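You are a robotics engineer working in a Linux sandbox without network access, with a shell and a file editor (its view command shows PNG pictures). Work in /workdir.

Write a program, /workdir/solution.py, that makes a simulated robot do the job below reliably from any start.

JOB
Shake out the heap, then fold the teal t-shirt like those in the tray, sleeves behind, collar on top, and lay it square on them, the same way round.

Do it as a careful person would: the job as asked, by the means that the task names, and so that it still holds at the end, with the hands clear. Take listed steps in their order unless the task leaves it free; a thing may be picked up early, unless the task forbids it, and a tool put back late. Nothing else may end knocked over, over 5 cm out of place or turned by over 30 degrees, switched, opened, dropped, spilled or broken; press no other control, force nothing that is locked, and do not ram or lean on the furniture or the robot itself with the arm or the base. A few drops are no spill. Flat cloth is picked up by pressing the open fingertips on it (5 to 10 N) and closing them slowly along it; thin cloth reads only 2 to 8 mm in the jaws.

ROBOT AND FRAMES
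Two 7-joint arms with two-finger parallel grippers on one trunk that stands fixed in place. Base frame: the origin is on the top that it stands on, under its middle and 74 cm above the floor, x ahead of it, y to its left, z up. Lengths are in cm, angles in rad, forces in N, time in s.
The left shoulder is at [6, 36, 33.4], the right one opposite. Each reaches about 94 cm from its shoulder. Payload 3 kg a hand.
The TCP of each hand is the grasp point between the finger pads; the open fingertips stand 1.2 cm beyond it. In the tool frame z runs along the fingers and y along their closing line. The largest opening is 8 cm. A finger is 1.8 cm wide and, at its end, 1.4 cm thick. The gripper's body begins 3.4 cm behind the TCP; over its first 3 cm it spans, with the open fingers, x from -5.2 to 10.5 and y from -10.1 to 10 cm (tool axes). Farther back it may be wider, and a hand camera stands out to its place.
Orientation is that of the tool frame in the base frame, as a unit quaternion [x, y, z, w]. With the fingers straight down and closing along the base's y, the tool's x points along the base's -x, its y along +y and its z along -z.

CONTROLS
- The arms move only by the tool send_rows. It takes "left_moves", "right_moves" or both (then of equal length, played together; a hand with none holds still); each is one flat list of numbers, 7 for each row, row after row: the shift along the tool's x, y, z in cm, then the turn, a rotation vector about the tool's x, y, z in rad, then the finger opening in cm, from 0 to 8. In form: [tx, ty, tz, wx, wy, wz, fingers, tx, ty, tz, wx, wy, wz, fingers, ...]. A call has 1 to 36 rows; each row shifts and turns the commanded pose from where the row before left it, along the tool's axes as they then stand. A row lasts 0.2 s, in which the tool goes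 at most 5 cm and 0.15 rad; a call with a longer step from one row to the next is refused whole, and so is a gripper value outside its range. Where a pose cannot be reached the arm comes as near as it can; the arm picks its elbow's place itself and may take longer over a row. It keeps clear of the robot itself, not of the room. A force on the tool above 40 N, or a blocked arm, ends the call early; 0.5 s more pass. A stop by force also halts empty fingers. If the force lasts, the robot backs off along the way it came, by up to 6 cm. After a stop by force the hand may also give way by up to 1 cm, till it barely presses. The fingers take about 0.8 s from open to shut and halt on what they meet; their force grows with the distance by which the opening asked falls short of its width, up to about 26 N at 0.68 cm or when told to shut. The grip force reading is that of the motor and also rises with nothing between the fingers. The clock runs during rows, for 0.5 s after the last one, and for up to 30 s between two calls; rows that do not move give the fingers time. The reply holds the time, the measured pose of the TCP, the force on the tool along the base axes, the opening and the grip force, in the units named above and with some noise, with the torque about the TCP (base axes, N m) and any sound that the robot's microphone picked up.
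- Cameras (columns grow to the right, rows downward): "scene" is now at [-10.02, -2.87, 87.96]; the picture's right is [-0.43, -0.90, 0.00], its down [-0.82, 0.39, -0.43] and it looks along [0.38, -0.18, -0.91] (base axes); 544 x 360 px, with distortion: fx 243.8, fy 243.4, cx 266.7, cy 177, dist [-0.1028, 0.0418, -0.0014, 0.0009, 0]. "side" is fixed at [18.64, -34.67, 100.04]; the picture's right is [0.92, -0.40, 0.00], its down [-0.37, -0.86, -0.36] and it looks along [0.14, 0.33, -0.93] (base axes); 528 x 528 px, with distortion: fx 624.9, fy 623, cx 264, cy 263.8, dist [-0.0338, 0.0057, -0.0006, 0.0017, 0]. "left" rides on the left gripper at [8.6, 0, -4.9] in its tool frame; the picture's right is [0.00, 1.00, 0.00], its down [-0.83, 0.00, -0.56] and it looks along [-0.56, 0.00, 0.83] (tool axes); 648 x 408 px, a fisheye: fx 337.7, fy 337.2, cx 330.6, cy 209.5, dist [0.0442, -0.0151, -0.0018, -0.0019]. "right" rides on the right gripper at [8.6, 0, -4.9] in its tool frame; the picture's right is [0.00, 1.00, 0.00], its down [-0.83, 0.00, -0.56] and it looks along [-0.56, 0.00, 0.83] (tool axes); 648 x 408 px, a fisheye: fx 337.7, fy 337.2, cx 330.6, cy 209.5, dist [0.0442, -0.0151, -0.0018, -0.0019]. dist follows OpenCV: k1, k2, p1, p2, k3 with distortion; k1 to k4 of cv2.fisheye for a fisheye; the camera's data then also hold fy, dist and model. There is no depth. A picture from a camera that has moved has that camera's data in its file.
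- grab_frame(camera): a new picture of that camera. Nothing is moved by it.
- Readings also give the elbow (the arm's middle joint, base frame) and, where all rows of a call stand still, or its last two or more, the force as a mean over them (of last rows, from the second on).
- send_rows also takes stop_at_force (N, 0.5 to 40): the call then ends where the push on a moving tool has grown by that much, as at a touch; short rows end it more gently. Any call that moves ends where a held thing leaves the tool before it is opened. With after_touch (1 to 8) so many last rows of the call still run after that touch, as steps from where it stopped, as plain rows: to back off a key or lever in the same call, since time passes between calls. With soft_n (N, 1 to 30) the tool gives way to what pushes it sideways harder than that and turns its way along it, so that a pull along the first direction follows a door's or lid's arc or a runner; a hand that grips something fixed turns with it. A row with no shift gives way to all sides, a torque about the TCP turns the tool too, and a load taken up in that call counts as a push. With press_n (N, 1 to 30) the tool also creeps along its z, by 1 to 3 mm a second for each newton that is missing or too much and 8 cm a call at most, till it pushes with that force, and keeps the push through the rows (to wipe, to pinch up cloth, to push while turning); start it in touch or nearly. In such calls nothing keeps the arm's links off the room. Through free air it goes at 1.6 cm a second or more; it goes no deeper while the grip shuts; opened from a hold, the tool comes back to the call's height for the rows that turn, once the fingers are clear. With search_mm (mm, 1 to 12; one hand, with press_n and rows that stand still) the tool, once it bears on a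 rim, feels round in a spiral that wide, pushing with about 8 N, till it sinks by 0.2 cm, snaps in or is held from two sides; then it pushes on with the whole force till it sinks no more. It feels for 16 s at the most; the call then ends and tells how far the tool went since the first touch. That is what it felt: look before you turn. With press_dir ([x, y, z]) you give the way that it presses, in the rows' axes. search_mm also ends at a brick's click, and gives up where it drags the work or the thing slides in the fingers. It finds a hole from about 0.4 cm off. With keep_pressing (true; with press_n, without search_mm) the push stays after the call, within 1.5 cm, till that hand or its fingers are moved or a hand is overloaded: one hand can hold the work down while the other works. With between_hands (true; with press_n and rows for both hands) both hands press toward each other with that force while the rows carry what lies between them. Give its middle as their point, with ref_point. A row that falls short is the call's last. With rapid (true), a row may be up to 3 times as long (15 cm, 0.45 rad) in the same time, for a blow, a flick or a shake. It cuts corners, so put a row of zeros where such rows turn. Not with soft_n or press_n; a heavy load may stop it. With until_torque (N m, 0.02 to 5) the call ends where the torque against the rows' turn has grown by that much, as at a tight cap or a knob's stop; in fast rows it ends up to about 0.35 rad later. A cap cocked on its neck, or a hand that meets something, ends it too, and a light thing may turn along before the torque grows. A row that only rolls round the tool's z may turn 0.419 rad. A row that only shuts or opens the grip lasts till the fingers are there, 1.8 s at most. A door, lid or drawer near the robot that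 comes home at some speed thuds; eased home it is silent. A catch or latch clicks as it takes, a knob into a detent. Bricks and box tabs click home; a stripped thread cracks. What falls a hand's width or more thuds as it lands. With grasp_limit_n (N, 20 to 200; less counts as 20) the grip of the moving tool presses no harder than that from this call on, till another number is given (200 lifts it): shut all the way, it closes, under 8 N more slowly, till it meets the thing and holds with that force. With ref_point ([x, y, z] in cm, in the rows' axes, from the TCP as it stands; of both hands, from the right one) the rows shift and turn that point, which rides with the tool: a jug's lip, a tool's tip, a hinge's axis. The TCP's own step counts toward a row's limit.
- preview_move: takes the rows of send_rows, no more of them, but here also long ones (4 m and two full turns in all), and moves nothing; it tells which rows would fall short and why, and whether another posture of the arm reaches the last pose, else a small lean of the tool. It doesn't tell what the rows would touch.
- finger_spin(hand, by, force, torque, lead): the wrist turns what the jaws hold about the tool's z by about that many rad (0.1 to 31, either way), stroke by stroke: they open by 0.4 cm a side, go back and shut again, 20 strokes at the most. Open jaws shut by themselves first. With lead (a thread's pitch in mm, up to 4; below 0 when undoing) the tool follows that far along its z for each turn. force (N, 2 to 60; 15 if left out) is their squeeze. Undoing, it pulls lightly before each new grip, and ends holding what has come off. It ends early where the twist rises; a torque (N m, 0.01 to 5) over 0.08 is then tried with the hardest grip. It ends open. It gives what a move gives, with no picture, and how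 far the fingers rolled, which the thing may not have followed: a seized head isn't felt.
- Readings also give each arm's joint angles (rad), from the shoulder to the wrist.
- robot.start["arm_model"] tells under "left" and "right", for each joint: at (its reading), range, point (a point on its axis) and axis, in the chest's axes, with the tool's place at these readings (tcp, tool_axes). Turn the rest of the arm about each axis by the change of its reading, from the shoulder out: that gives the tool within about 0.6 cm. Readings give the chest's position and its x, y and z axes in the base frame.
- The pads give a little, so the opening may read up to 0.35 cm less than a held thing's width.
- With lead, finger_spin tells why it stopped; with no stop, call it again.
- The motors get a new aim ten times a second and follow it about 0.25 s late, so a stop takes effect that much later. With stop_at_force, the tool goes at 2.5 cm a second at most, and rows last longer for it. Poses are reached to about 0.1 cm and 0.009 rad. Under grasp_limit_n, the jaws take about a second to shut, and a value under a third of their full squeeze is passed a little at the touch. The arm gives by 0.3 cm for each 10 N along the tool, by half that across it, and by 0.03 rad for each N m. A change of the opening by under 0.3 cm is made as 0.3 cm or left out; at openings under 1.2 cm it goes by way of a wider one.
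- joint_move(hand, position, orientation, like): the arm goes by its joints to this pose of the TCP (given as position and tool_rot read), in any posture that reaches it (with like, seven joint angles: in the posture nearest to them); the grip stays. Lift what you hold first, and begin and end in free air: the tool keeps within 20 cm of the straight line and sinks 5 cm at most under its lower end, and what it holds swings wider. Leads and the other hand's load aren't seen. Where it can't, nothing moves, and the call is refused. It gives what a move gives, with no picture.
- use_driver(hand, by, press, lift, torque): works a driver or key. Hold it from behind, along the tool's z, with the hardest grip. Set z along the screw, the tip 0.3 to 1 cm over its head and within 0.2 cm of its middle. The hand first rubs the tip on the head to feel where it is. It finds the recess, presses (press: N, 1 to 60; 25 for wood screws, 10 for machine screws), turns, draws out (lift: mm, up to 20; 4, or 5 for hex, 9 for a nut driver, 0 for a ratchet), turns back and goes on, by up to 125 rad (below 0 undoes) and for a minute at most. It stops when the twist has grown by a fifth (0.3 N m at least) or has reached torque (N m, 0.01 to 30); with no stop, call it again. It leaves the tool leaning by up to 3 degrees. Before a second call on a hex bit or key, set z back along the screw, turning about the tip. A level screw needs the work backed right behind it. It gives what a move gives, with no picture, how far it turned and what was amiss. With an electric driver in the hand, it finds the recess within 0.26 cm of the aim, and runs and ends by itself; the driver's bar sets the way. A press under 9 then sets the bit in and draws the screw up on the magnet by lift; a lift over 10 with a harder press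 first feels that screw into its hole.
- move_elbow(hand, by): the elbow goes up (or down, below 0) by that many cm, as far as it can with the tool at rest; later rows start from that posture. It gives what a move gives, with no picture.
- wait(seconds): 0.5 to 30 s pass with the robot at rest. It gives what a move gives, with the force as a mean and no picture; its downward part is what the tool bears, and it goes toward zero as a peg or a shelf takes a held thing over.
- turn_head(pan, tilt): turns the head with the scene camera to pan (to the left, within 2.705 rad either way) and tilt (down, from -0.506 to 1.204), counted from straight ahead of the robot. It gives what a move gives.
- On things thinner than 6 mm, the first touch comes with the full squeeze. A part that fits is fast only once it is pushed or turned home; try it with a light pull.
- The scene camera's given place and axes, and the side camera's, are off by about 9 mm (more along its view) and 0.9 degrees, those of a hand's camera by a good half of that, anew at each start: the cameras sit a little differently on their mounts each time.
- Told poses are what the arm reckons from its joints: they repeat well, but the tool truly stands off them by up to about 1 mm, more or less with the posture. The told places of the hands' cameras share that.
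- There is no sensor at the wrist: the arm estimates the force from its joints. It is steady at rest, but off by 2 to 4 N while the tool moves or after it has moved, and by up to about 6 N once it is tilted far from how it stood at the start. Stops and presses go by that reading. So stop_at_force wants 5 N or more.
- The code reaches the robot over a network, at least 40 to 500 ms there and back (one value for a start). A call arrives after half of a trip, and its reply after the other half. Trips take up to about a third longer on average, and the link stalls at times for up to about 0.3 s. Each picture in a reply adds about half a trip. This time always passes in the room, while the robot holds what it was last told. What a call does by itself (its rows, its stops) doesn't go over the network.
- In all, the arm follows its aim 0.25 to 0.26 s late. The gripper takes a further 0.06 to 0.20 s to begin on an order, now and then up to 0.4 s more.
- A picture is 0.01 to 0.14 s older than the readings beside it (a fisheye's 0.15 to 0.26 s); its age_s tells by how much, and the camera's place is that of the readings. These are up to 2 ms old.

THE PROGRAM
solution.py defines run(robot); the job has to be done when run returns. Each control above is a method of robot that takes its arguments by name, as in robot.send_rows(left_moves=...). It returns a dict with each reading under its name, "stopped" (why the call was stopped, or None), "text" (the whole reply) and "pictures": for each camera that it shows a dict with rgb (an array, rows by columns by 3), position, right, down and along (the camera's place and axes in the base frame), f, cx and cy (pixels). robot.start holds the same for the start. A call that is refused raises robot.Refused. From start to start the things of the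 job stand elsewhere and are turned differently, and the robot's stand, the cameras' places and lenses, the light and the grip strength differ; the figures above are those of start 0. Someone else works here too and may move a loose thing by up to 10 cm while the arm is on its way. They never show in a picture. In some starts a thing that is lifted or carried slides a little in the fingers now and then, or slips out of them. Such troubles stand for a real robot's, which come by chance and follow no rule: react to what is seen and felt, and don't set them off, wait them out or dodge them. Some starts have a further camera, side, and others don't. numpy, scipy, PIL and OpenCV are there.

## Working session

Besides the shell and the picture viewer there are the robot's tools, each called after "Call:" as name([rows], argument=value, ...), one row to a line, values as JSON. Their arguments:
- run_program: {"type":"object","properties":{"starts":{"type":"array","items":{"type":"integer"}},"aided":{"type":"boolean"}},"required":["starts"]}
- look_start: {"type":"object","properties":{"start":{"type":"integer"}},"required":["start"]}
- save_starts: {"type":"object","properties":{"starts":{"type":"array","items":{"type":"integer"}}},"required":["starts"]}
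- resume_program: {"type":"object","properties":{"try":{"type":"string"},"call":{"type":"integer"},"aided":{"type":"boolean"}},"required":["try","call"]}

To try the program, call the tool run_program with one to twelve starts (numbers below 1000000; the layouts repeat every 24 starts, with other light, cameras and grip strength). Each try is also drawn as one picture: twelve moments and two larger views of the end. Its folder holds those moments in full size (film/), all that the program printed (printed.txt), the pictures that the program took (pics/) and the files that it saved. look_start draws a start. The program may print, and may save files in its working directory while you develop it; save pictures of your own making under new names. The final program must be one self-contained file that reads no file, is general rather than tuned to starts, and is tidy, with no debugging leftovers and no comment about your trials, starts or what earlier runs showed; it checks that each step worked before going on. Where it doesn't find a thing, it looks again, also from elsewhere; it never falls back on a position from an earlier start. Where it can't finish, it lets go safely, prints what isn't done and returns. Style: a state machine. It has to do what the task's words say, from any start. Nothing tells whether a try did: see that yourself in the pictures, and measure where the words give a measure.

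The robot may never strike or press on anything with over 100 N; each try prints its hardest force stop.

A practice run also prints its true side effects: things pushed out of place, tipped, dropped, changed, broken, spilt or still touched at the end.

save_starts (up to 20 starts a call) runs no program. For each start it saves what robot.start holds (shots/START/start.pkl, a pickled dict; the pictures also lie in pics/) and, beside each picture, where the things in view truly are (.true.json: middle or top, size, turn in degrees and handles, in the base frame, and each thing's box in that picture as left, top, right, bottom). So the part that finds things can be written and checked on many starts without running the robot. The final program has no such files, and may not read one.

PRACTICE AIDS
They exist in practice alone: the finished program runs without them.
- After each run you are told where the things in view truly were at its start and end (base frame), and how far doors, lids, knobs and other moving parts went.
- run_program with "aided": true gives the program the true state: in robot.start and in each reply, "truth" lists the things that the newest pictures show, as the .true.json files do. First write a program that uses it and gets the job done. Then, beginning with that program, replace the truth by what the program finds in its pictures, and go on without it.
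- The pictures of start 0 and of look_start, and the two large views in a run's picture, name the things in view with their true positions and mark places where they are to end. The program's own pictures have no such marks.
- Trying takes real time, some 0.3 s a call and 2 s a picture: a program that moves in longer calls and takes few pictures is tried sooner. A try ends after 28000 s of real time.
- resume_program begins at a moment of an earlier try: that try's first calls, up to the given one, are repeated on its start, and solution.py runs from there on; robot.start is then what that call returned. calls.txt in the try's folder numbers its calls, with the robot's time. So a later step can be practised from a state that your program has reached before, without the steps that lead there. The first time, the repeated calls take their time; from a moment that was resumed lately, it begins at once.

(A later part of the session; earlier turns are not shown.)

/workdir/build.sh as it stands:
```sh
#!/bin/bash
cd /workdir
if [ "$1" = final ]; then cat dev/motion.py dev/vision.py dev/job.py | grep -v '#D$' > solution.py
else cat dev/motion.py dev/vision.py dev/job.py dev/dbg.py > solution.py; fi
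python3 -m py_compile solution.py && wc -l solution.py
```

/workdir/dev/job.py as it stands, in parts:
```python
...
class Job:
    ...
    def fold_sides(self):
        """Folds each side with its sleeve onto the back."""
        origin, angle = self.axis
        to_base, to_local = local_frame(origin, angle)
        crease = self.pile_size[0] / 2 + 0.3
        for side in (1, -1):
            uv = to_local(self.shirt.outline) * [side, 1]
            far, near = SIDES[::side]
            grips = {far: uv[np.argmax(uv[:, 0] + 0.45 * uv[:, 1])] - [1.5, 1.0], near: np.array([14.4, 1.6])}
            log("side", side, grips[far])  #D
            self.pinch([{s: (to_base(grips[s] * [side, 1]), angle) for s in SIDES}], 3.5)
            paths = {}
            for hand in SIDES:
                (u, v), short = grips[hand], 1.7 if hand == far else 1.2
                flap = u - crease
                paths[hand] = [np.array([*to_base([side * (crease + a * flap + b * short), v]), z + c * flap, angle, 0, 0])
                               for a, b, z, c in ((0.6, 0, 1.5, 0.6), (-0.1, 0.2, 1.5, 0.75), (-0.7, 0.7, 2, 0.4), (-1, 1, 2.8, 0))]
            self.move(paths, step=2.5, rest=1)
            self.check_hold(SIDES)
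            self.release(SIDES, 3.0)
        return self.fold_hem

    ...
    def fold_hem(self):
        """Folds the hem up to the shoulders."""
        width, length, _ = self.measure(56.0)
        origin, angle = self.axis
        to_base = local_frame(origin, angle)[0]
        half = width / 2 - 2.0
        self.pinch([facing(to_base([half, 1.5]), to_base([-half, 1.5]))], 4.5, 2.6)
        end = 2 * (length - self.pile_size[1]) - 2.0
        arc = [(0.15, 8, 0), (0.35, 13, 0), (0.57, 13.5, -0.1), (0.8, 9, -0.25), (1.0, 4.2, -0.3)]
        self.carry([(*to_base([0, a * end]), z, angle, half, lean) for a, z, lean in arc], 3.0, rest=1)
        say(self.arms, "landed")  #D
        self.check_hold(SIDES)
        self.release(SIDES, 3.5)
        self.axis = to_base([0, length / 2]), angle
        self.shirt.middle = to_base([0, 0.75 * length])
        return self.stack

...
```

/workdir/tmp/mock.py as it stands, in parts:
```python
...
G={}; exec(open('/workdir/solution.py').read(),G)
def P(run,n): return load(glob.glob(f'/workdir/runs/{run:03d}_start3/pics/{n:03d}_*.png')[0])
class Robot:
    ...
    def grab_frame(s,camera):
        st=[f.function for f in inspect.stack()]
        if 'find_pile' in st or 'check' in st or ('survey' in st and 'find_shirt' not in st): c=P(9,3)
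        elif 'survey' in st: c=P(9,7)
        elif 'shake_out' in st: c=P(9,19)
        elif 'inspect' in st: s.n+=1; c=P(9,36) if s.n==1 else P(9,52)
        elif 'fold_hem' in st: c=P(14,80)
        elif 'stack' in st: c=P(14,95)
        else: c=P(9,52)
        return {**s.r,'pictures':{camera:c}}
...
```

```bash
cd /workdir && sed -i "s|^def P(run,n)|G['CLEAR_ROWS']=0.76\ndef P(run,n)|" tmp/mock.py && python3 tmp/mock.py | grep -v ^elbow | cut -c1-220
```

```text
[STATE survey] t=0.0 real=0 L [53.95, -3.55, 26.84, -0.0, 0.0, 0.0] gap=8.01 F=[0.0, 0.0, 0.0] R [41.12, -47.72, 35.71, 0.0, 0.0, 0.0] gap=8.01 F=[0.0, 0.0, 0.0]
pile [42.73, 38.49] -12.49 [17.12, 21.1] 349.76 [2.89, -0.67]
calibrate [-0.0, 0.0, -0.0] [-0.0, -0.0, 0.0] [45.48, 37.84, 4.48] [-0.0, 0.0, -0.0, 0.0, -0.0, 0.0, -0.0, 0.0]
lane -4.0
[STATE shake_out] t=19.6 real=0 L [39.73, -14.0, 46.93, 0.0, -0.43, 0.0] gap=8.0 F=[0.0, 0.0, 0.0] R [44.0, -48.0, 28.0, 0.6, 0.0, 0.0] gap=8.0 F=[0.0, 0.0, 0.0]
[pinched] t=27.0 real=0 L [20.05, -7.8, 2.2, -1.76, -0.0, -0.0] gap=0.4 F=[0.0, 0.0, 0.0] R [44.0, -48.0, 28.0, 0.6, 0.0, 0.0] gap=8.0 F=[0.0, 0.0, 0.0]
tail [39.37, -25.39] [0.33, 0.95]
[pinched] t=44.9 real=1 L [44.0, 15.0, 9.0, -1.57, 0.0, -0.0] gap=0.4 F=[0.0, 0.0, 0.0] R [39.96, -23.69, 2.2, 1.46, -0.0, -0.0] gap=0.4 F=[0.0, 0.0, 0.0]
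[STATE spread] t=44.9 real=1 L [44.0, 15.0, 9.0, -1.57, 0.0, -0.0] gap=0.4 F=[0.0, 0.0, 0.0] R [39.96, -23.69, 2.2, 1.46, -0.0, -0.0] gap=0.4 F=[0.0, 0.0, 0.0]
[up] t=48.2 real=1 L [50.0, 14.95, 44.0, -1.57, 0.0, -0.0] gap=0.4 F=[0.0, 0.0, 0.0] R [50.0, -22.95, 44.0, 1.57, -0.0, -0.0] gap=0.4 F=[0.0, 0.0, 0.0]
[taut] t=49.9 real=1 L [50.0, 16.92, 44.0, -1.57, 0.0, -0.0] gap=0.4 F=[0.0, 0.0, 0.0] R [50.0, -24.92, 44.0, 1.57, -0.0, 0.0] gap=0.4 F=[0.0, 0.0, 0.0]
[laid] t=57.6 real=1 L [27.3, 15.92, 3.0, -1.57, 0.0, -0.0] gap=0.4 F=[0.0, 0.0, 0.0] R [27.3, -23.92, 3.0, 1.57, -0.2, -0.15] gap=0.4 F=[0.0, 0.0, 0.0]
[STATE inspect] t=60.4 real=1 L [28.76, 14.55, 13.0, -1.57, 0.0, -0.0] gap=3.5 F=[0.0, 0.0, 0.0] R [29.04, -22.94, 13.0, 1.57, -0.2, -0.15] gap=3.5 F=[0.0, 0.0, 0.0]
inspect area 1203.96 cut True hem [22.11, -5.4] -1.41 0.21 neck -6.59 35.25 0.63 motif 0.0
[STATE take_hem] t=66.5 real=1 L [45.83, -4.2, 53.93, 0.0, -0.43, -0.0] gap=8.0 F=[0.0, 0.0, 0.0] R [44.0, -48.0, 28.0, 0.6, -0.0, -0.0] gap=8.0 F=[0.0, 0.0, 0.0]
[pinched] t=73.7 real=1 L [24.05, 8.58, 2.2, -1.6, -0.0, -0.0] gap=0.4 F=[0.0, 0.0, 0.0] R [23.34, -19.78, 2.2, 1.54, -0.0, -0.1] gap=0.4 F=[0.0, 0.0, 0.0]
[STATE spread] t=73.7 real=1 L [24.05, 8.58, 2.2, -1.6, -0.0, -0.0] gap=0.4 F=[0.0, 0.0, 0.0] R [23.34, -19.78, 2.2, 1.54, -0.0, -0.1] gap=0.4 F=[0.0, 0.0, 0.0]
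[up] t=77.8 real=1 L [50.0, 9.69, 53.0, -1.57, -0.0, -0.0] gap=0.4 F=[0.0, 0.0, 0.0] R [50.0, -17.69, 53.0, 1.57, 0.0, -0.0] gap=0.4 F=[0.0, 0.0, 0.0]
[taut] t=79.5 real=1 L [50.0, 11.66, 53.0, -1.57, -0.0, -0.0] gap=0.4 F=[0.0, 0.0, 0.0] R [50.0, -19.66, 53.0, 1.57, 0.0, -0.0] gap=0.4 F=[0.0, 0.0, 0.0]
[laid] t=87.8 real=1 L [21.0, 10.66, 3.0, -1.57, 0.0, 0.0] gap=0.4 F=[0.0, 0.0, 0.0] R [21.0, -18.66, 3.0, 1.57, -0.35, -0.1] gap=0.4 F=[0.0, 0.0, 0.0]
[STATE inspect] t=90.6 real=1 L [22.02, 8.94, 13.0, -1.57, 0.0, 0.0] gap=3.5 F=[0.0, 0.0, 0.0] R [22.31, -17.15, 13.0, 1.57, -0.35, -0.1] gap=3.5 F=[0.0, 0.0, 0.0]
inspect area 1203.96 cut True hem [22.11, -5.4] -1.41 0.21 neck -6.59 35.25 0.63 motif 0.0
[STATE take_hem] t=95.6 real=1 L [45.83, -4.2, 53.93, 0.0, -0.43, -0.0] gap=8.0 F=[0.0, 0.0, 0.0] R [44.0, -48.0, 28.0, 0.6, -0.0, -0.0] gap=8.0 F=[0.0, 0.0, 0.0]
[pinched] t=102.8 real=1 L [24.05, 8.58, 2.2, -1.6, -0.0, -0.0] gap=0.4 F=[0.0, 0.0, 0.0] R [23.34, -19.78, 2.2, 1.54, -0.0, -0.1] gap=0.4 F=[0.0, 0.0, 0.0]
[STATE spread] t=102.8 real=1 L [24.05, 8.58, 2.2, -1.6, -0.0, -0.0] gap=0.4 F=[0.0, 0.0, 0.0] R [23.34, -19.78, 2.2, 1.54, -0.0, -0.1] gap=0.4 F=[0.0, 0.0, 0.0]
[up] t=106.9 real=1 L [50.0, 9.69, 53.0, -1.57, -0.0, -0.0] gap=0.4 F=[0.0, 0.0, 0.0] R [50.0, -17.69, 53.0, 1.57, 0.0, -0.0] gap=0.4 F=[0.0, 0.0, 0.0]
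[taut] t=108.6 real=1 L [50.0, 11.66, 53.0, -1.57, 0.0, -0.0] gap=0.4 F=[0.0, 0.0, 0.0] R [50.0, -19.66, 53.0, 1.57, 0.0, -0.0] gap=0.4 F=[0.0, 0.0, 0.0]
[laid] t=116.9 real=1 L [21.0, 10.66, 3.0, -1.57, 0.0, 0.0] gap=0.4 F=[0.0, 0.0, 0.0] R [21.0, -18.66, 3.0, 1.57, -0.35, -0.1] gap=0.4 F=[0.0, 0.0, 0.0]
[STATE inspect] t=119.7 real=1 L [22.02, 8.94, 13.0, -1.57, 0.0, 0.0] gap=3.5 F=[0.0, 0.0, 0.0] R [22.31, -17.15, 13.0, 1.57, -0.35, -0.1] gap=3.5 F=[0.0, 0.0, 0.0]
inspect area 1203.96 cut True hem [22.11, -5.4] -1.41 0.21 neck -6.59 35.25 0.63 motif 0.0
[STATE take_hem] t=124.7 real=1 L [45.83, -4.2, 53.93, -0.0, -0.43, -0.0] gap=8.0 F=[0.0, 0.0, 0.0] R [44.0, -48.0, 28.0, 0.6, -0.0, -0.0] gap=8.0 F=[0.0, 0.0, 0.0]
[pinched] t=131.9 real=1 L [24.05, 8.58, 2.2, -1.6, -0.0, -0.0] gap=0.4 F=[0.0, 0.0, 0.0] R [23.34, -19.78, 2.2, 1.54, -0.0, -0.1] gap=0.4 F=[0.0, 0.0, 0.0]
[STATE spread] t=131.9 real=1 L [24.05, 8.58, 2.2, -1.6, -0.0, -0.0] gap=0.4 F=[0.0, 0.0, 0.0] R [23.34, -19.78, 2.2, 1.54, -0.0, -0.1] gap=0.4 F=[0.0, 0.0, 0.0]
[up] t=136.0 real=1 L [50.0, 9.69, 53.0, -1.57, 0.0, -0.0] gap=0.4 F=[0.0, 0.0, 0.0] R [50.0, -17.69, 53.0, 1.57, 0.0, -0.0] gap=0.4 F=[0.0, 0.0, 0.0]
[taut] t=137.7 real=1 L [50.0, 11.66, 53.0, -1.57, 0.0, -0.0] gap=0.4 F=[0.0, 0.0, 0.0] R [50.0, -19.66, 53.0, 1.57, 0.0, -0.0] gap=0.4 F=[0.0, 0.0, 0.0]
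[laid] t=146.0 real=1 L [21.0, 10.66, 3.0, -1.57, 0.0, 0.0] gap=0.4 F=[0.0, 0.0, 0.0] R [21.0, -18.66, 3.0, 1.57, -0.35, -0.1] gap=0.4 F=[0.0, 0.0, 0.0]
[STATE inspect] t=148.8 real=1 L [22.02, 8.94, 13.0, -1.57, 0.0, 0.0] gap=3.5 F=[0.0, 0.0, 0.0] R [22.31, -17.15, 13.0, 1.57, -0.35, -0.1] gap=3.5 F=[0.0, 0.0, 0.0]
inspect area 1203.96 cut True hem [22.11, -5.4] -1.41 0.21 neck -6.59 35.25 0.63 motif 0.0
[STATE take_corners] t=153.8 real=2 L [45.83, -4.2, 53.93, -0.0, -0.43, -0.0] gap=8.0 F=[0.0, 0.0, 0.0] R [44.0, -48.0, 28.0, 0.6, 0.0, -0.0] gap=8.0 F=[0.0, 0.0, 0.0]
corners [[[55.65, 15.77], [24.3, 8.28]], [[24.3, 8.28], [55.98, -22.41]], [[49.37, 12.44], [24.3, 8.28]]]
[pinched] t=162.8 real=2 L [55.65, 15.77, 2.2, -2.91, -0.0, -0.0] gap=0.4 F=[0.0, 0.0, 0.0] R [24.3, 8.28, 2.2, 0.23, 0.0, -0.0] gap=0.4 F=[0.0, 0.0, 0.0]
[STATE spread] t=162.8 real=2 L [55.65, 15.77, 2.2, -2.91, -0.0, -0.0] gap=0.4 F=[0.0, 0.0, 0.0] R [24.3, 8.28, 2.2, 0.23, 0.0, -0.0] gap=0.4 F=[0.0, 0.0, 0.0]
[up] t=167.1 real=2 L [50.0, 11.61, 49.0, -1.57, -0.0, 0.0] gap=0.4 F=[0.0, 0.0, 0.0] R [50.0, -19.61, 49.0, 1.57, 0.0, 0.0] gap=0.4 F=[0.0, 0.0, 0.0]
[taut] t=168.8 real=2 L [50.0, 13.59, 49.0, -1.57, -0.0, 0.0] gap=0.4 F=[0.0, 0.0, 0.0] R [50.0, -21.59, 49.0, 1.57, 0.0, 0.0] gap=0.4 F=[0.0, 0.0, 0.0]
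[laid] t=177.1 real=2 L [23.8, 12.59, 3.0, -1.57, 0.0, 0.0] gap=0.4 F=[0.0, 0.0, 0.0] R [23.8, -20.59, 3.0, 1.57, -0.25, -0.15] gap=0.4 F=[0.0, 0.0, 0.0]
[STATE inspect] t=179.9 real=2 L [25.01, 11.0, 13.0, -1.57, 0.0, 0.0] gap=3.5 F=[0.0, 0.0, 0.0] R [25.31, -19.28, 13.0, 1.57, -0.25, -0.15] gap=3.5 F=[0.0, 0.0, 0.0]
inspect area 1203.96 cut True hem [22.11, -5.4] -1.41 0.21 neck -6.59 35.25 0.63 motif 0.0

1.7918446063995361
```

```bash
cd /workdir && sed -i "s|c=P(9,36) if s.n==1 else P(9,52)|c=P(9,36) if s.n==1 else P(11,56)|" tmp/mock.py && python3 tmp/mock.py | grep -v ^elbow | cut -c1-220 | sed -n '12,60p'
```

```text
[laid] t=57.6 real=1 L [27.3, 15.92, 3.0, -1.57, 0.0, -0.0] gap=0.4 F=[0.0, 0.0, 0.0] R [27.3, -23.92, 3.0, 1.57, -0.2, -0.15] gap=0.4 F=[0.0, 0.0, 0.0]
[STATE inspect] t=60.4 real=1 L [28.76, 14.55, 13.0, -1.57, 0.0, -0.0] gap=3.5 F=[0.0, 0.0, 0.0] R [29.04, -22.94, 13.0, 1.57, -0.2, -0.15] gap=3.5 F=[0.0, 0.0, 0.0]
inspect area 1385.04 cut False hem [22.26, -5.44] -1.6 0.16 neck 0.02 40.78 0.4 motif 0.0
[STATE fold_sides] t=65.4 real=1 L [45.67, -5.4, 54.17, -0.0, -0.4, 0.0] gap=8.0 F=[0.0, 0.0, 0.0] R [44.0, -48.0, 28.0, 0.6, -0.0, -0.0] gap=8.0 F=[0.0, 0.0, 0.0]
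side 1 [22.14, 32.56]
[pinched] t=72.2 real=1 L [55.42, 15.8, 2.2, -0.03, 0.0, 0.0] gap=0.4 F=[0.0, 0.0, 0.0] R [24.25, 8.91, 2.2, -0.03, -0.0, -0.0] gap=0.4 F=[0.0, 0.0, 0.0]
side -1 [16.8, 33.21]
[pinched] t=84.7 real=1 L [23.46, -19.88, 2.2, -0.03, 0.0, 0.0] gap=0.4 F=[0.0, 0.0, 0.0] R [54.99, -23.14, 2.2, -0.03, 0.0, -0.0] gap=0.4 F=[0.0, 0.0, 0.0]
[STATE fold_hem] t=90.4 real=1 L [23.73, -10.0, 12.8, -0.03, 0.0, 0.0] gap=3.0 F=[0.0, 0.0, 0.0] R [55.38, -8.97, 12.8, -0.03, 0.0, -0.0] gap=3.0 F=[0.0, 0.0, 0.0]
measure [21.6, -6.27] 0.0 width 19.61 length 43.45 out 0.22
[pinched] t=100.7 real=1 L [23.07, 1.54, 2.6, -1.57, 0.0, -0.15] gap=0.4 F=[0.0, 0.0, 0.0] R [23.12, -14.07, 2.6, 1.57, -0.0, 0.15] gap=0.4 F=[0.0, 0.0, 0.0]
[landed] t=105.6 real=1 L [64.27, 1.67, 4.2, -1.57, -0.3, -0.2] gap=0.4 F=[0.0, 0.0, 0.0] R [64.32, -13.94, 4.2, 1.57, -0.3, 0.2] gap=0.4 F=[0.0, 0.0, 0.0]
[STATE stack] t=108.4 real=1 L [64.27, 1.67, 14.2, -1.57, -0.3, -0.2] gap=3.5 F=[0.0, 0.0, 0.0] R [64.32, -13.94, 14.2, 1.57, -0.3, 0.2] gap=3.5 F=[0.0, 0.0, 0.0]
pile [42.74, 38.49] -12.43 [17.12, 21.12] 350.12 [2.89, -0.68]
measure [38.39, -6.62] 0.0 width 19.7 length 21.99 out 0.51
[pinched] t=122.4 real=1 L [40.37, 1.24, 3.0, -1.57, 0.0, -0.15] gap=0.4 F=[0.0, 0.0, 0.0] R [40.41, -14.46, 3.0, 1.57, -0.0, 0.15] gap=0.4 F=[0.0, 0.0, 0.0]
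[stacked] t=133.9 real=1 L [52.43, 44.39, 7.68, -1.79, -0.05, -0.2] gap=0.4 F=[0.0, 0.0, 0.0] R [49.05, 29.05, 7.68, 1.35, 0.05, 0.2] gap=0.4 F=[0.0, 0.0, 0.0]
[STATE check] t=136.7 real=1 L [53.9, 44.07, 14.48, -1.79, -0.05, -0.2] gap=3.5 F=[0.0, 0.0, 0.0] R [50.52, 28.73, 14.48, 1.35, 0.05, 0.2] gap=3.5 F=[0.0, 0.0, 0.0]

1.2034122943878174
```

```bash
cd /workdir && python3 - <<'E'
s=open('dev/job.py').read()
s=s.replace("end = 2 * (length - self.pile_size[1]) - 2.0","end = min(2 * (length - self.pile_size[1]) - 5.0, length - 3.7)")
s=s.replace("crease = self.pile_size[0] / 2 + 0.3","crease = self.pile_size[0] / 2 + 0.6")
open('dev/job.py','w').write(s)
E
./build.sh
```

```text
808 solution.py
```

Call:
run_program(starts=[0,1,2,3,4,5,6,7,8,9,10,11], aided=true)

```text
start 0: the program ran to its end; ended at 237 s after 109 calls; force stops 0; side effects: none; picture: runs/021_start0/film.png
truly, at the start (base frame, cm): teal t-shirt middle [24.9, -18.8, 3.2], its own corners (two of the hem, then the upper outer ends) [[32.8, -19.4, 0.1], [25.5, -19.2, 0.1], [21.3, -8.3, 0.1], [29.2, -27.2, 0.1]], the middle of its top edge [16.9, -15.4, 0.5], 21% lying open
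truly, at the end (base frame, cm): teal t-shirt middle [35.9, -1.9, 0.8], its own corners (two of the hem, then the upper outer ends) [[45.4, -21.7, 0.2], [22.5, -21.0, 2.4], [22.6, 11.4, 1.4], [58.4, 5.7, 0.3]], the middle of its top edge [32.8, 6.1, 0.2], 68% lying open

start 1: the program ran to its end; ended at 229 s after 135 calls; force stops 0; side effects: pressed on the robot itself with the arm or base; picture: runs/021_start1/film.png
truly, at the start (base frame, cm): teal t-shirt middle [21.2, -19.4, 3.2], its own corners (two of the hem, then the upper outer ends) [[29.1, -18.9, 0.1], [21.9, -19.8, 0.1], [16.2, -9.6, 0.1], [26.8, -27.1, 0.1]], the middle of its top edge [12.8, -17.2, 0.5], 21% lying open
truly, at the end (base frame, cm): teal t-shirt middle [32.3, -3.6, 0.8], its own corners (two of the hem, then the upper outer ends) [[22.2, -16.3, 3.9], [18.8, 7.4, 3.6], [38.5, 17.3, 0.7], [41.2, -19.4, 0.1]], the middle of its top edge [50.6, -2.6, 0.2], 72% lying open

start 2: the program ran to its end; ended at 203 s after 112 calls; force stops 0; side effects: none; picture: runs/021_start2/film.png
truly, at the start (base frame, cm): teal t-shirt middle [33.4, -32.6, 3.2], its own corners (two of the hem, then the upper outer ends) [[40.8, -35.4, 0.1], [33.8, -33.2, 0.1], [32.8, -21.6, 0.1], [35.3, -41.9, 0.1]], the middle of its top edge [26.6, -27.2, 0.5], 21% lying open
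truly, at the end (base frame, cm): teal t-shirt middle [27.9, -6.7, 1.1], its own corners (two of the hem, then the upper outer ends) [[38.5, 6.8, 0.4], [19.4, 17.0, 0.8], [36.2, -5.3, 1.7], [38.2, -21.1, 0.2]], the middle of its top edge [23.4, -26.2, 1.5], 45% lying open

start 3: the program ran to its end; ended at 273 s after 138 calls; force stops 2, the hardest at 40 N; side effects: none; picture: runs/021_start3/film.png
truly, at the start (base frame, cm): teal t-shirt middle [23.1, -18.0, 3.2], its own corners (two of the hem, then the upper outer ends) [[31.0, -18.6, 0.1], [23.7, -18.4, 0.1], [19.6, -7.5, 0.1], [27.4, -26.4, 0.1]], the middle of its top edge [15.1, -14.6, 0.5], 20% lying open
truly, at the end (base frame, cm): teal t-shirt middle [30.7, -3.3, 0.7], its own corners (two of the hem, then the upper outer ends) [[18.9, -18.3, 0.7], [14.3, 10.6, 0.2], [37.7, 13.2, 0.1], [39.4, -18.3, 0.1]], the middle of its top edge [48.5, -2.0, 0.2], 72% lying open

start 4: the program ran to its end; ended at 250 s after 126 calls; force stops 1, the hardest at 40 N; side effects: none; picture: runs/021_start4/film.png
truly, at the start (base frame, cm): teal t-shirt middle [35.5, -21.8, 3.2], its own corners (two of the hem, then the upper outer ends) [[43.4, -21.2, 0.1], [36.2, -22.2, 0.1], [30.3, -12.1, 0.1], [41.2, -29.4, 0.1]], the middle of its top edge [27.1, -19.8, 0.5], 20% lying open
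truly, at the end (base frame, cm): teal t-shirt middle [43.0, -0.4, 2.7], its own corners (two of the hem, then the upper outer ends) [[44.4, -8.5, 0.2], [38.6, -13.1, 0.2], [48.8, -2.6, 1.4], [39.0, -1.6, 0.5]], the middle of its top edge [39.8, 2.8, 6.6], 20% lying open; folded teal t-shirt middle [50.2, 41.4, 3.5], turned 91.0 degrees; folded teal t-shirt middle [49.2, 41.0, 1.4], turned 88.0 degrees; t-shirt tray middle [49.7, 40.9, 1.2], turned 90.0 degrees

start 5: the program ran to its end; ended at 221 s after 101 calls; force stops 0; side effects: none; picture: runs/021_start5/film.png
truly, at the start (base frame, cm): teal t-shirt middle [27.4, -26.2, 3.2], its own corners (two of the hem, then the upper outer ends) [[35.3, -26.9, 0.1], [28.0, -26.6, 0.1], [23.9, -15.7, 0.1], [31.7, -34.6, 0.1]], the middle of its top edge [19.4, -22.7, 0.5], 20% lying open
truly, at the end (base frame, cm): teal t-shirt middle [36.0, -0.6, 1.6], its own corners (two of the hem, then the upper outer ends) [[49.8, -17.7, 1.0], [48.0, 11.6, 0.2], [24.8, 13.0, 1.1], [30.9, -17.4, 0.2]], the middle of its top edge [35.2, 4.2, 3.8], 46% lying open

start 6: the program ran to its end; ended at 140 s after 112 calls; force stops 0; side effects: none; picture: runs/021_start6/film.png
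truly, at the start (base frame, cm): teal t-shirt middle [33.2, -32.2, 3.2], its own corners (two of the hem, then the upper outer ends) [[40.8, -29.9, 0.1], [34.0, -32.4, 0.1], [26.1, -23.8, 0.1], [40.4, -38.4, 0.1]], the middle of its top edge [24.5, -31.9, 0.5], 20% lying open
truly, at the end (base frame, cm): teal t-shirt middle [27.8, -1.7, 0.7], its own corners (two of the hem, then the upper outer ends) [[42.8, -20.7, 1.0], [46.6, 10.0, 0.2], [23.7, 23.2, 1.3], [20.7, -24.7, 0.7]], the middle of its top edge [30.6, -1.1, 0.6], 65% lying open

start 7: the program ran to its end; ended at 131 s after 77 calls; force stops 0; side effects: none; picture: runs/021_start7/film.png
truly, at the start (base frame, cm): teal t-shirt middle [30.0, -22.2, 3.2], its own corners (two of the hem, then the upper outer ends) [[37.7, -24.0, 0.1], [30.5, -22.7, 0.1], [28.0, -11.4, 0.1], [33.1, -31.1, 0.1]], the middle of its top edge [22.5, -17.6, 0.5], 21% lying open
truly, at the end (base frame, cm): teal t-shirt middle [42.3, -0.9, 2.6], its own corners (two of the hem, then the upper outer ends) [[43.8, 1.1, 3.9], [50.8, 4.9, 0.3], [43.6, -5.6, 0.1], [42.7, -9.9, 5.2]], the middle of its top edge [45.1, -9.9, 1.3], 20% lying open; folded teal t-shirt middle [47.2, 33.8, 3.5], turned 109.0 degrees; folded teal t-shirt middle [46.3, 32.8, 1.4], turned 106.0 degrees; t-shirt tray middle [46.8, 33.2, 1.2], turned 107.0 degrees

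start 8: the program ran to its end; ended at 244 s after 112 calls; force stops 0; side effects: none; picture: runs/021_start8/film.png
truly, at the start (base frame, cm): teal t-shirt middle [26.6, -29.3, 3.2], its own corners (two of the hem, then the upper outer ends) [[34.5, -28.5, 0.1], [27.3, -29.7, 0.1], [21.2, -19.7, 0.1], [32.5, -36.8, 0.1]], the middle of its top edge [18.1, -27.5, 0.5], 20% lying open
truly, at the end (base frame, cm): teal t-shirt middle [32.4, -4.1, 0.7], its own corners (two of the hem, then the upper outer ends) [[22.0, -19.0, 1.9], [24.4, 10.2, 0.9], [44.8, 11.6, 2.0], [40.6, -18.7, 0.1]], the middle of its top edge [50.1, -3.0, 0.2], 67% lying open

start 9: the program ran to its end; ended at 201 s after 116 calls; force stops 2, the hardest at 42 N; side effects: none; picture: runs/021_start9/film.png
truly, at the start (base frame, cm): teal t-shirt middle [29.6, -26.5, 3.2], its own corners (two of the hem, then the upper outer ends) [[37.4, -27.3, 0.1], [30.2, -26.9, 0.1], [26.3, -15.9, 0.1], [33.7, -35.0, 0.1]], the middle of its top edge [21.6, -22.8, 0.5], 20% lying open
truly, at the end (base frame, cm): teal t-shirt middle [43.0, -1.3, 1.8], its own corners (two of the hem, then the upper outer ends) [[43.5, 4.5, 3.2], [38.7, -4.7, 3.5], [36.7, -20.8, 0.8], [45.7, -10.9, 2.9]], the middle of its top edge [46.7, -4.7, 0.2], 29% lying open; folded teal t-shirt middle [41.2, 39.0, 3.5], turned 100.0 degrees; folded teal t-shirt middle [40.1, 37.8, 1.4], turned 97.0 degrees; t-shirt tray middle [40.8, 38.5, 1.2], turned 99.0 degrees

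start 10: the program ran to its end; ended at 257 s after 131 calls; force stops 0; side effects: none; picture: runs/021_start10/film.png
truly, at the start (base frame, cm): teal t-shirt middle [29.0, -28.7, 3.2], its own corners (two of the hem, then the upper outer ends) [[36.7, -30.7, 0.1], [29.6, -29.2, 0.1], [27.3, -17.8, 0.1], [32.0, -37.7, 0.1]], the middle of its top edge [21.7, -24.0, 0.5], 20% lying open
truly, at the end (base frame, cm): teal t-shirt middle [27.2, -3.7, 1.6], its own corners (two of the hem, then the upper outer ends) [[31.3, -0.2, 1.2], [20.5, 15.4, 2.1], [35.6, -11.3, 1.9], [40.4, -10.7, 0.3]], the middle of its top edge [22.4, -21.2, 0.3], 30% lying open

start 11: the program ran to its end; ended at 137 s after 77 calls; force stops 0; side effects: none; picture: runs/021_start11/film.png
truly, at the start (base frame, cm): teal t-shirt middle [28.3, -22.7, 3.2], its own corners (two of the hem, then the upper outer ends) [[36.0, -24.6, 0.1], [28.9, -23.2, 0.1], [26.5, -11.8, 0.1], [31.3, -31.7, 0.1]], the middle of its top edge [21.0, -18.0, 0.5], 21% lying open
truly, at the end (base frame, cm): teal t-shirt middle [42.1, -10.0, 2.7], its own corners (two of the hem, then the upper outer ends) [[47.8, -5.7, 1.1], [44.8, 5.2, 0.2], [48.6, -17.8, 0.1], [41.5, -9.8, 0.1]], the middle of its top edge [42.6, -19.0, 0.2], 23% lying open; folded teal t-shirt middle [48.0, 33.7, 3.5], turned 83.0 degrees; folded teal t-shirt middle [47.0, 34.1, 1.4], turned 80.0 degrees; t-shirt tray middle [47.4, 33.3, 1.2], turned 82.0 degrees
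```

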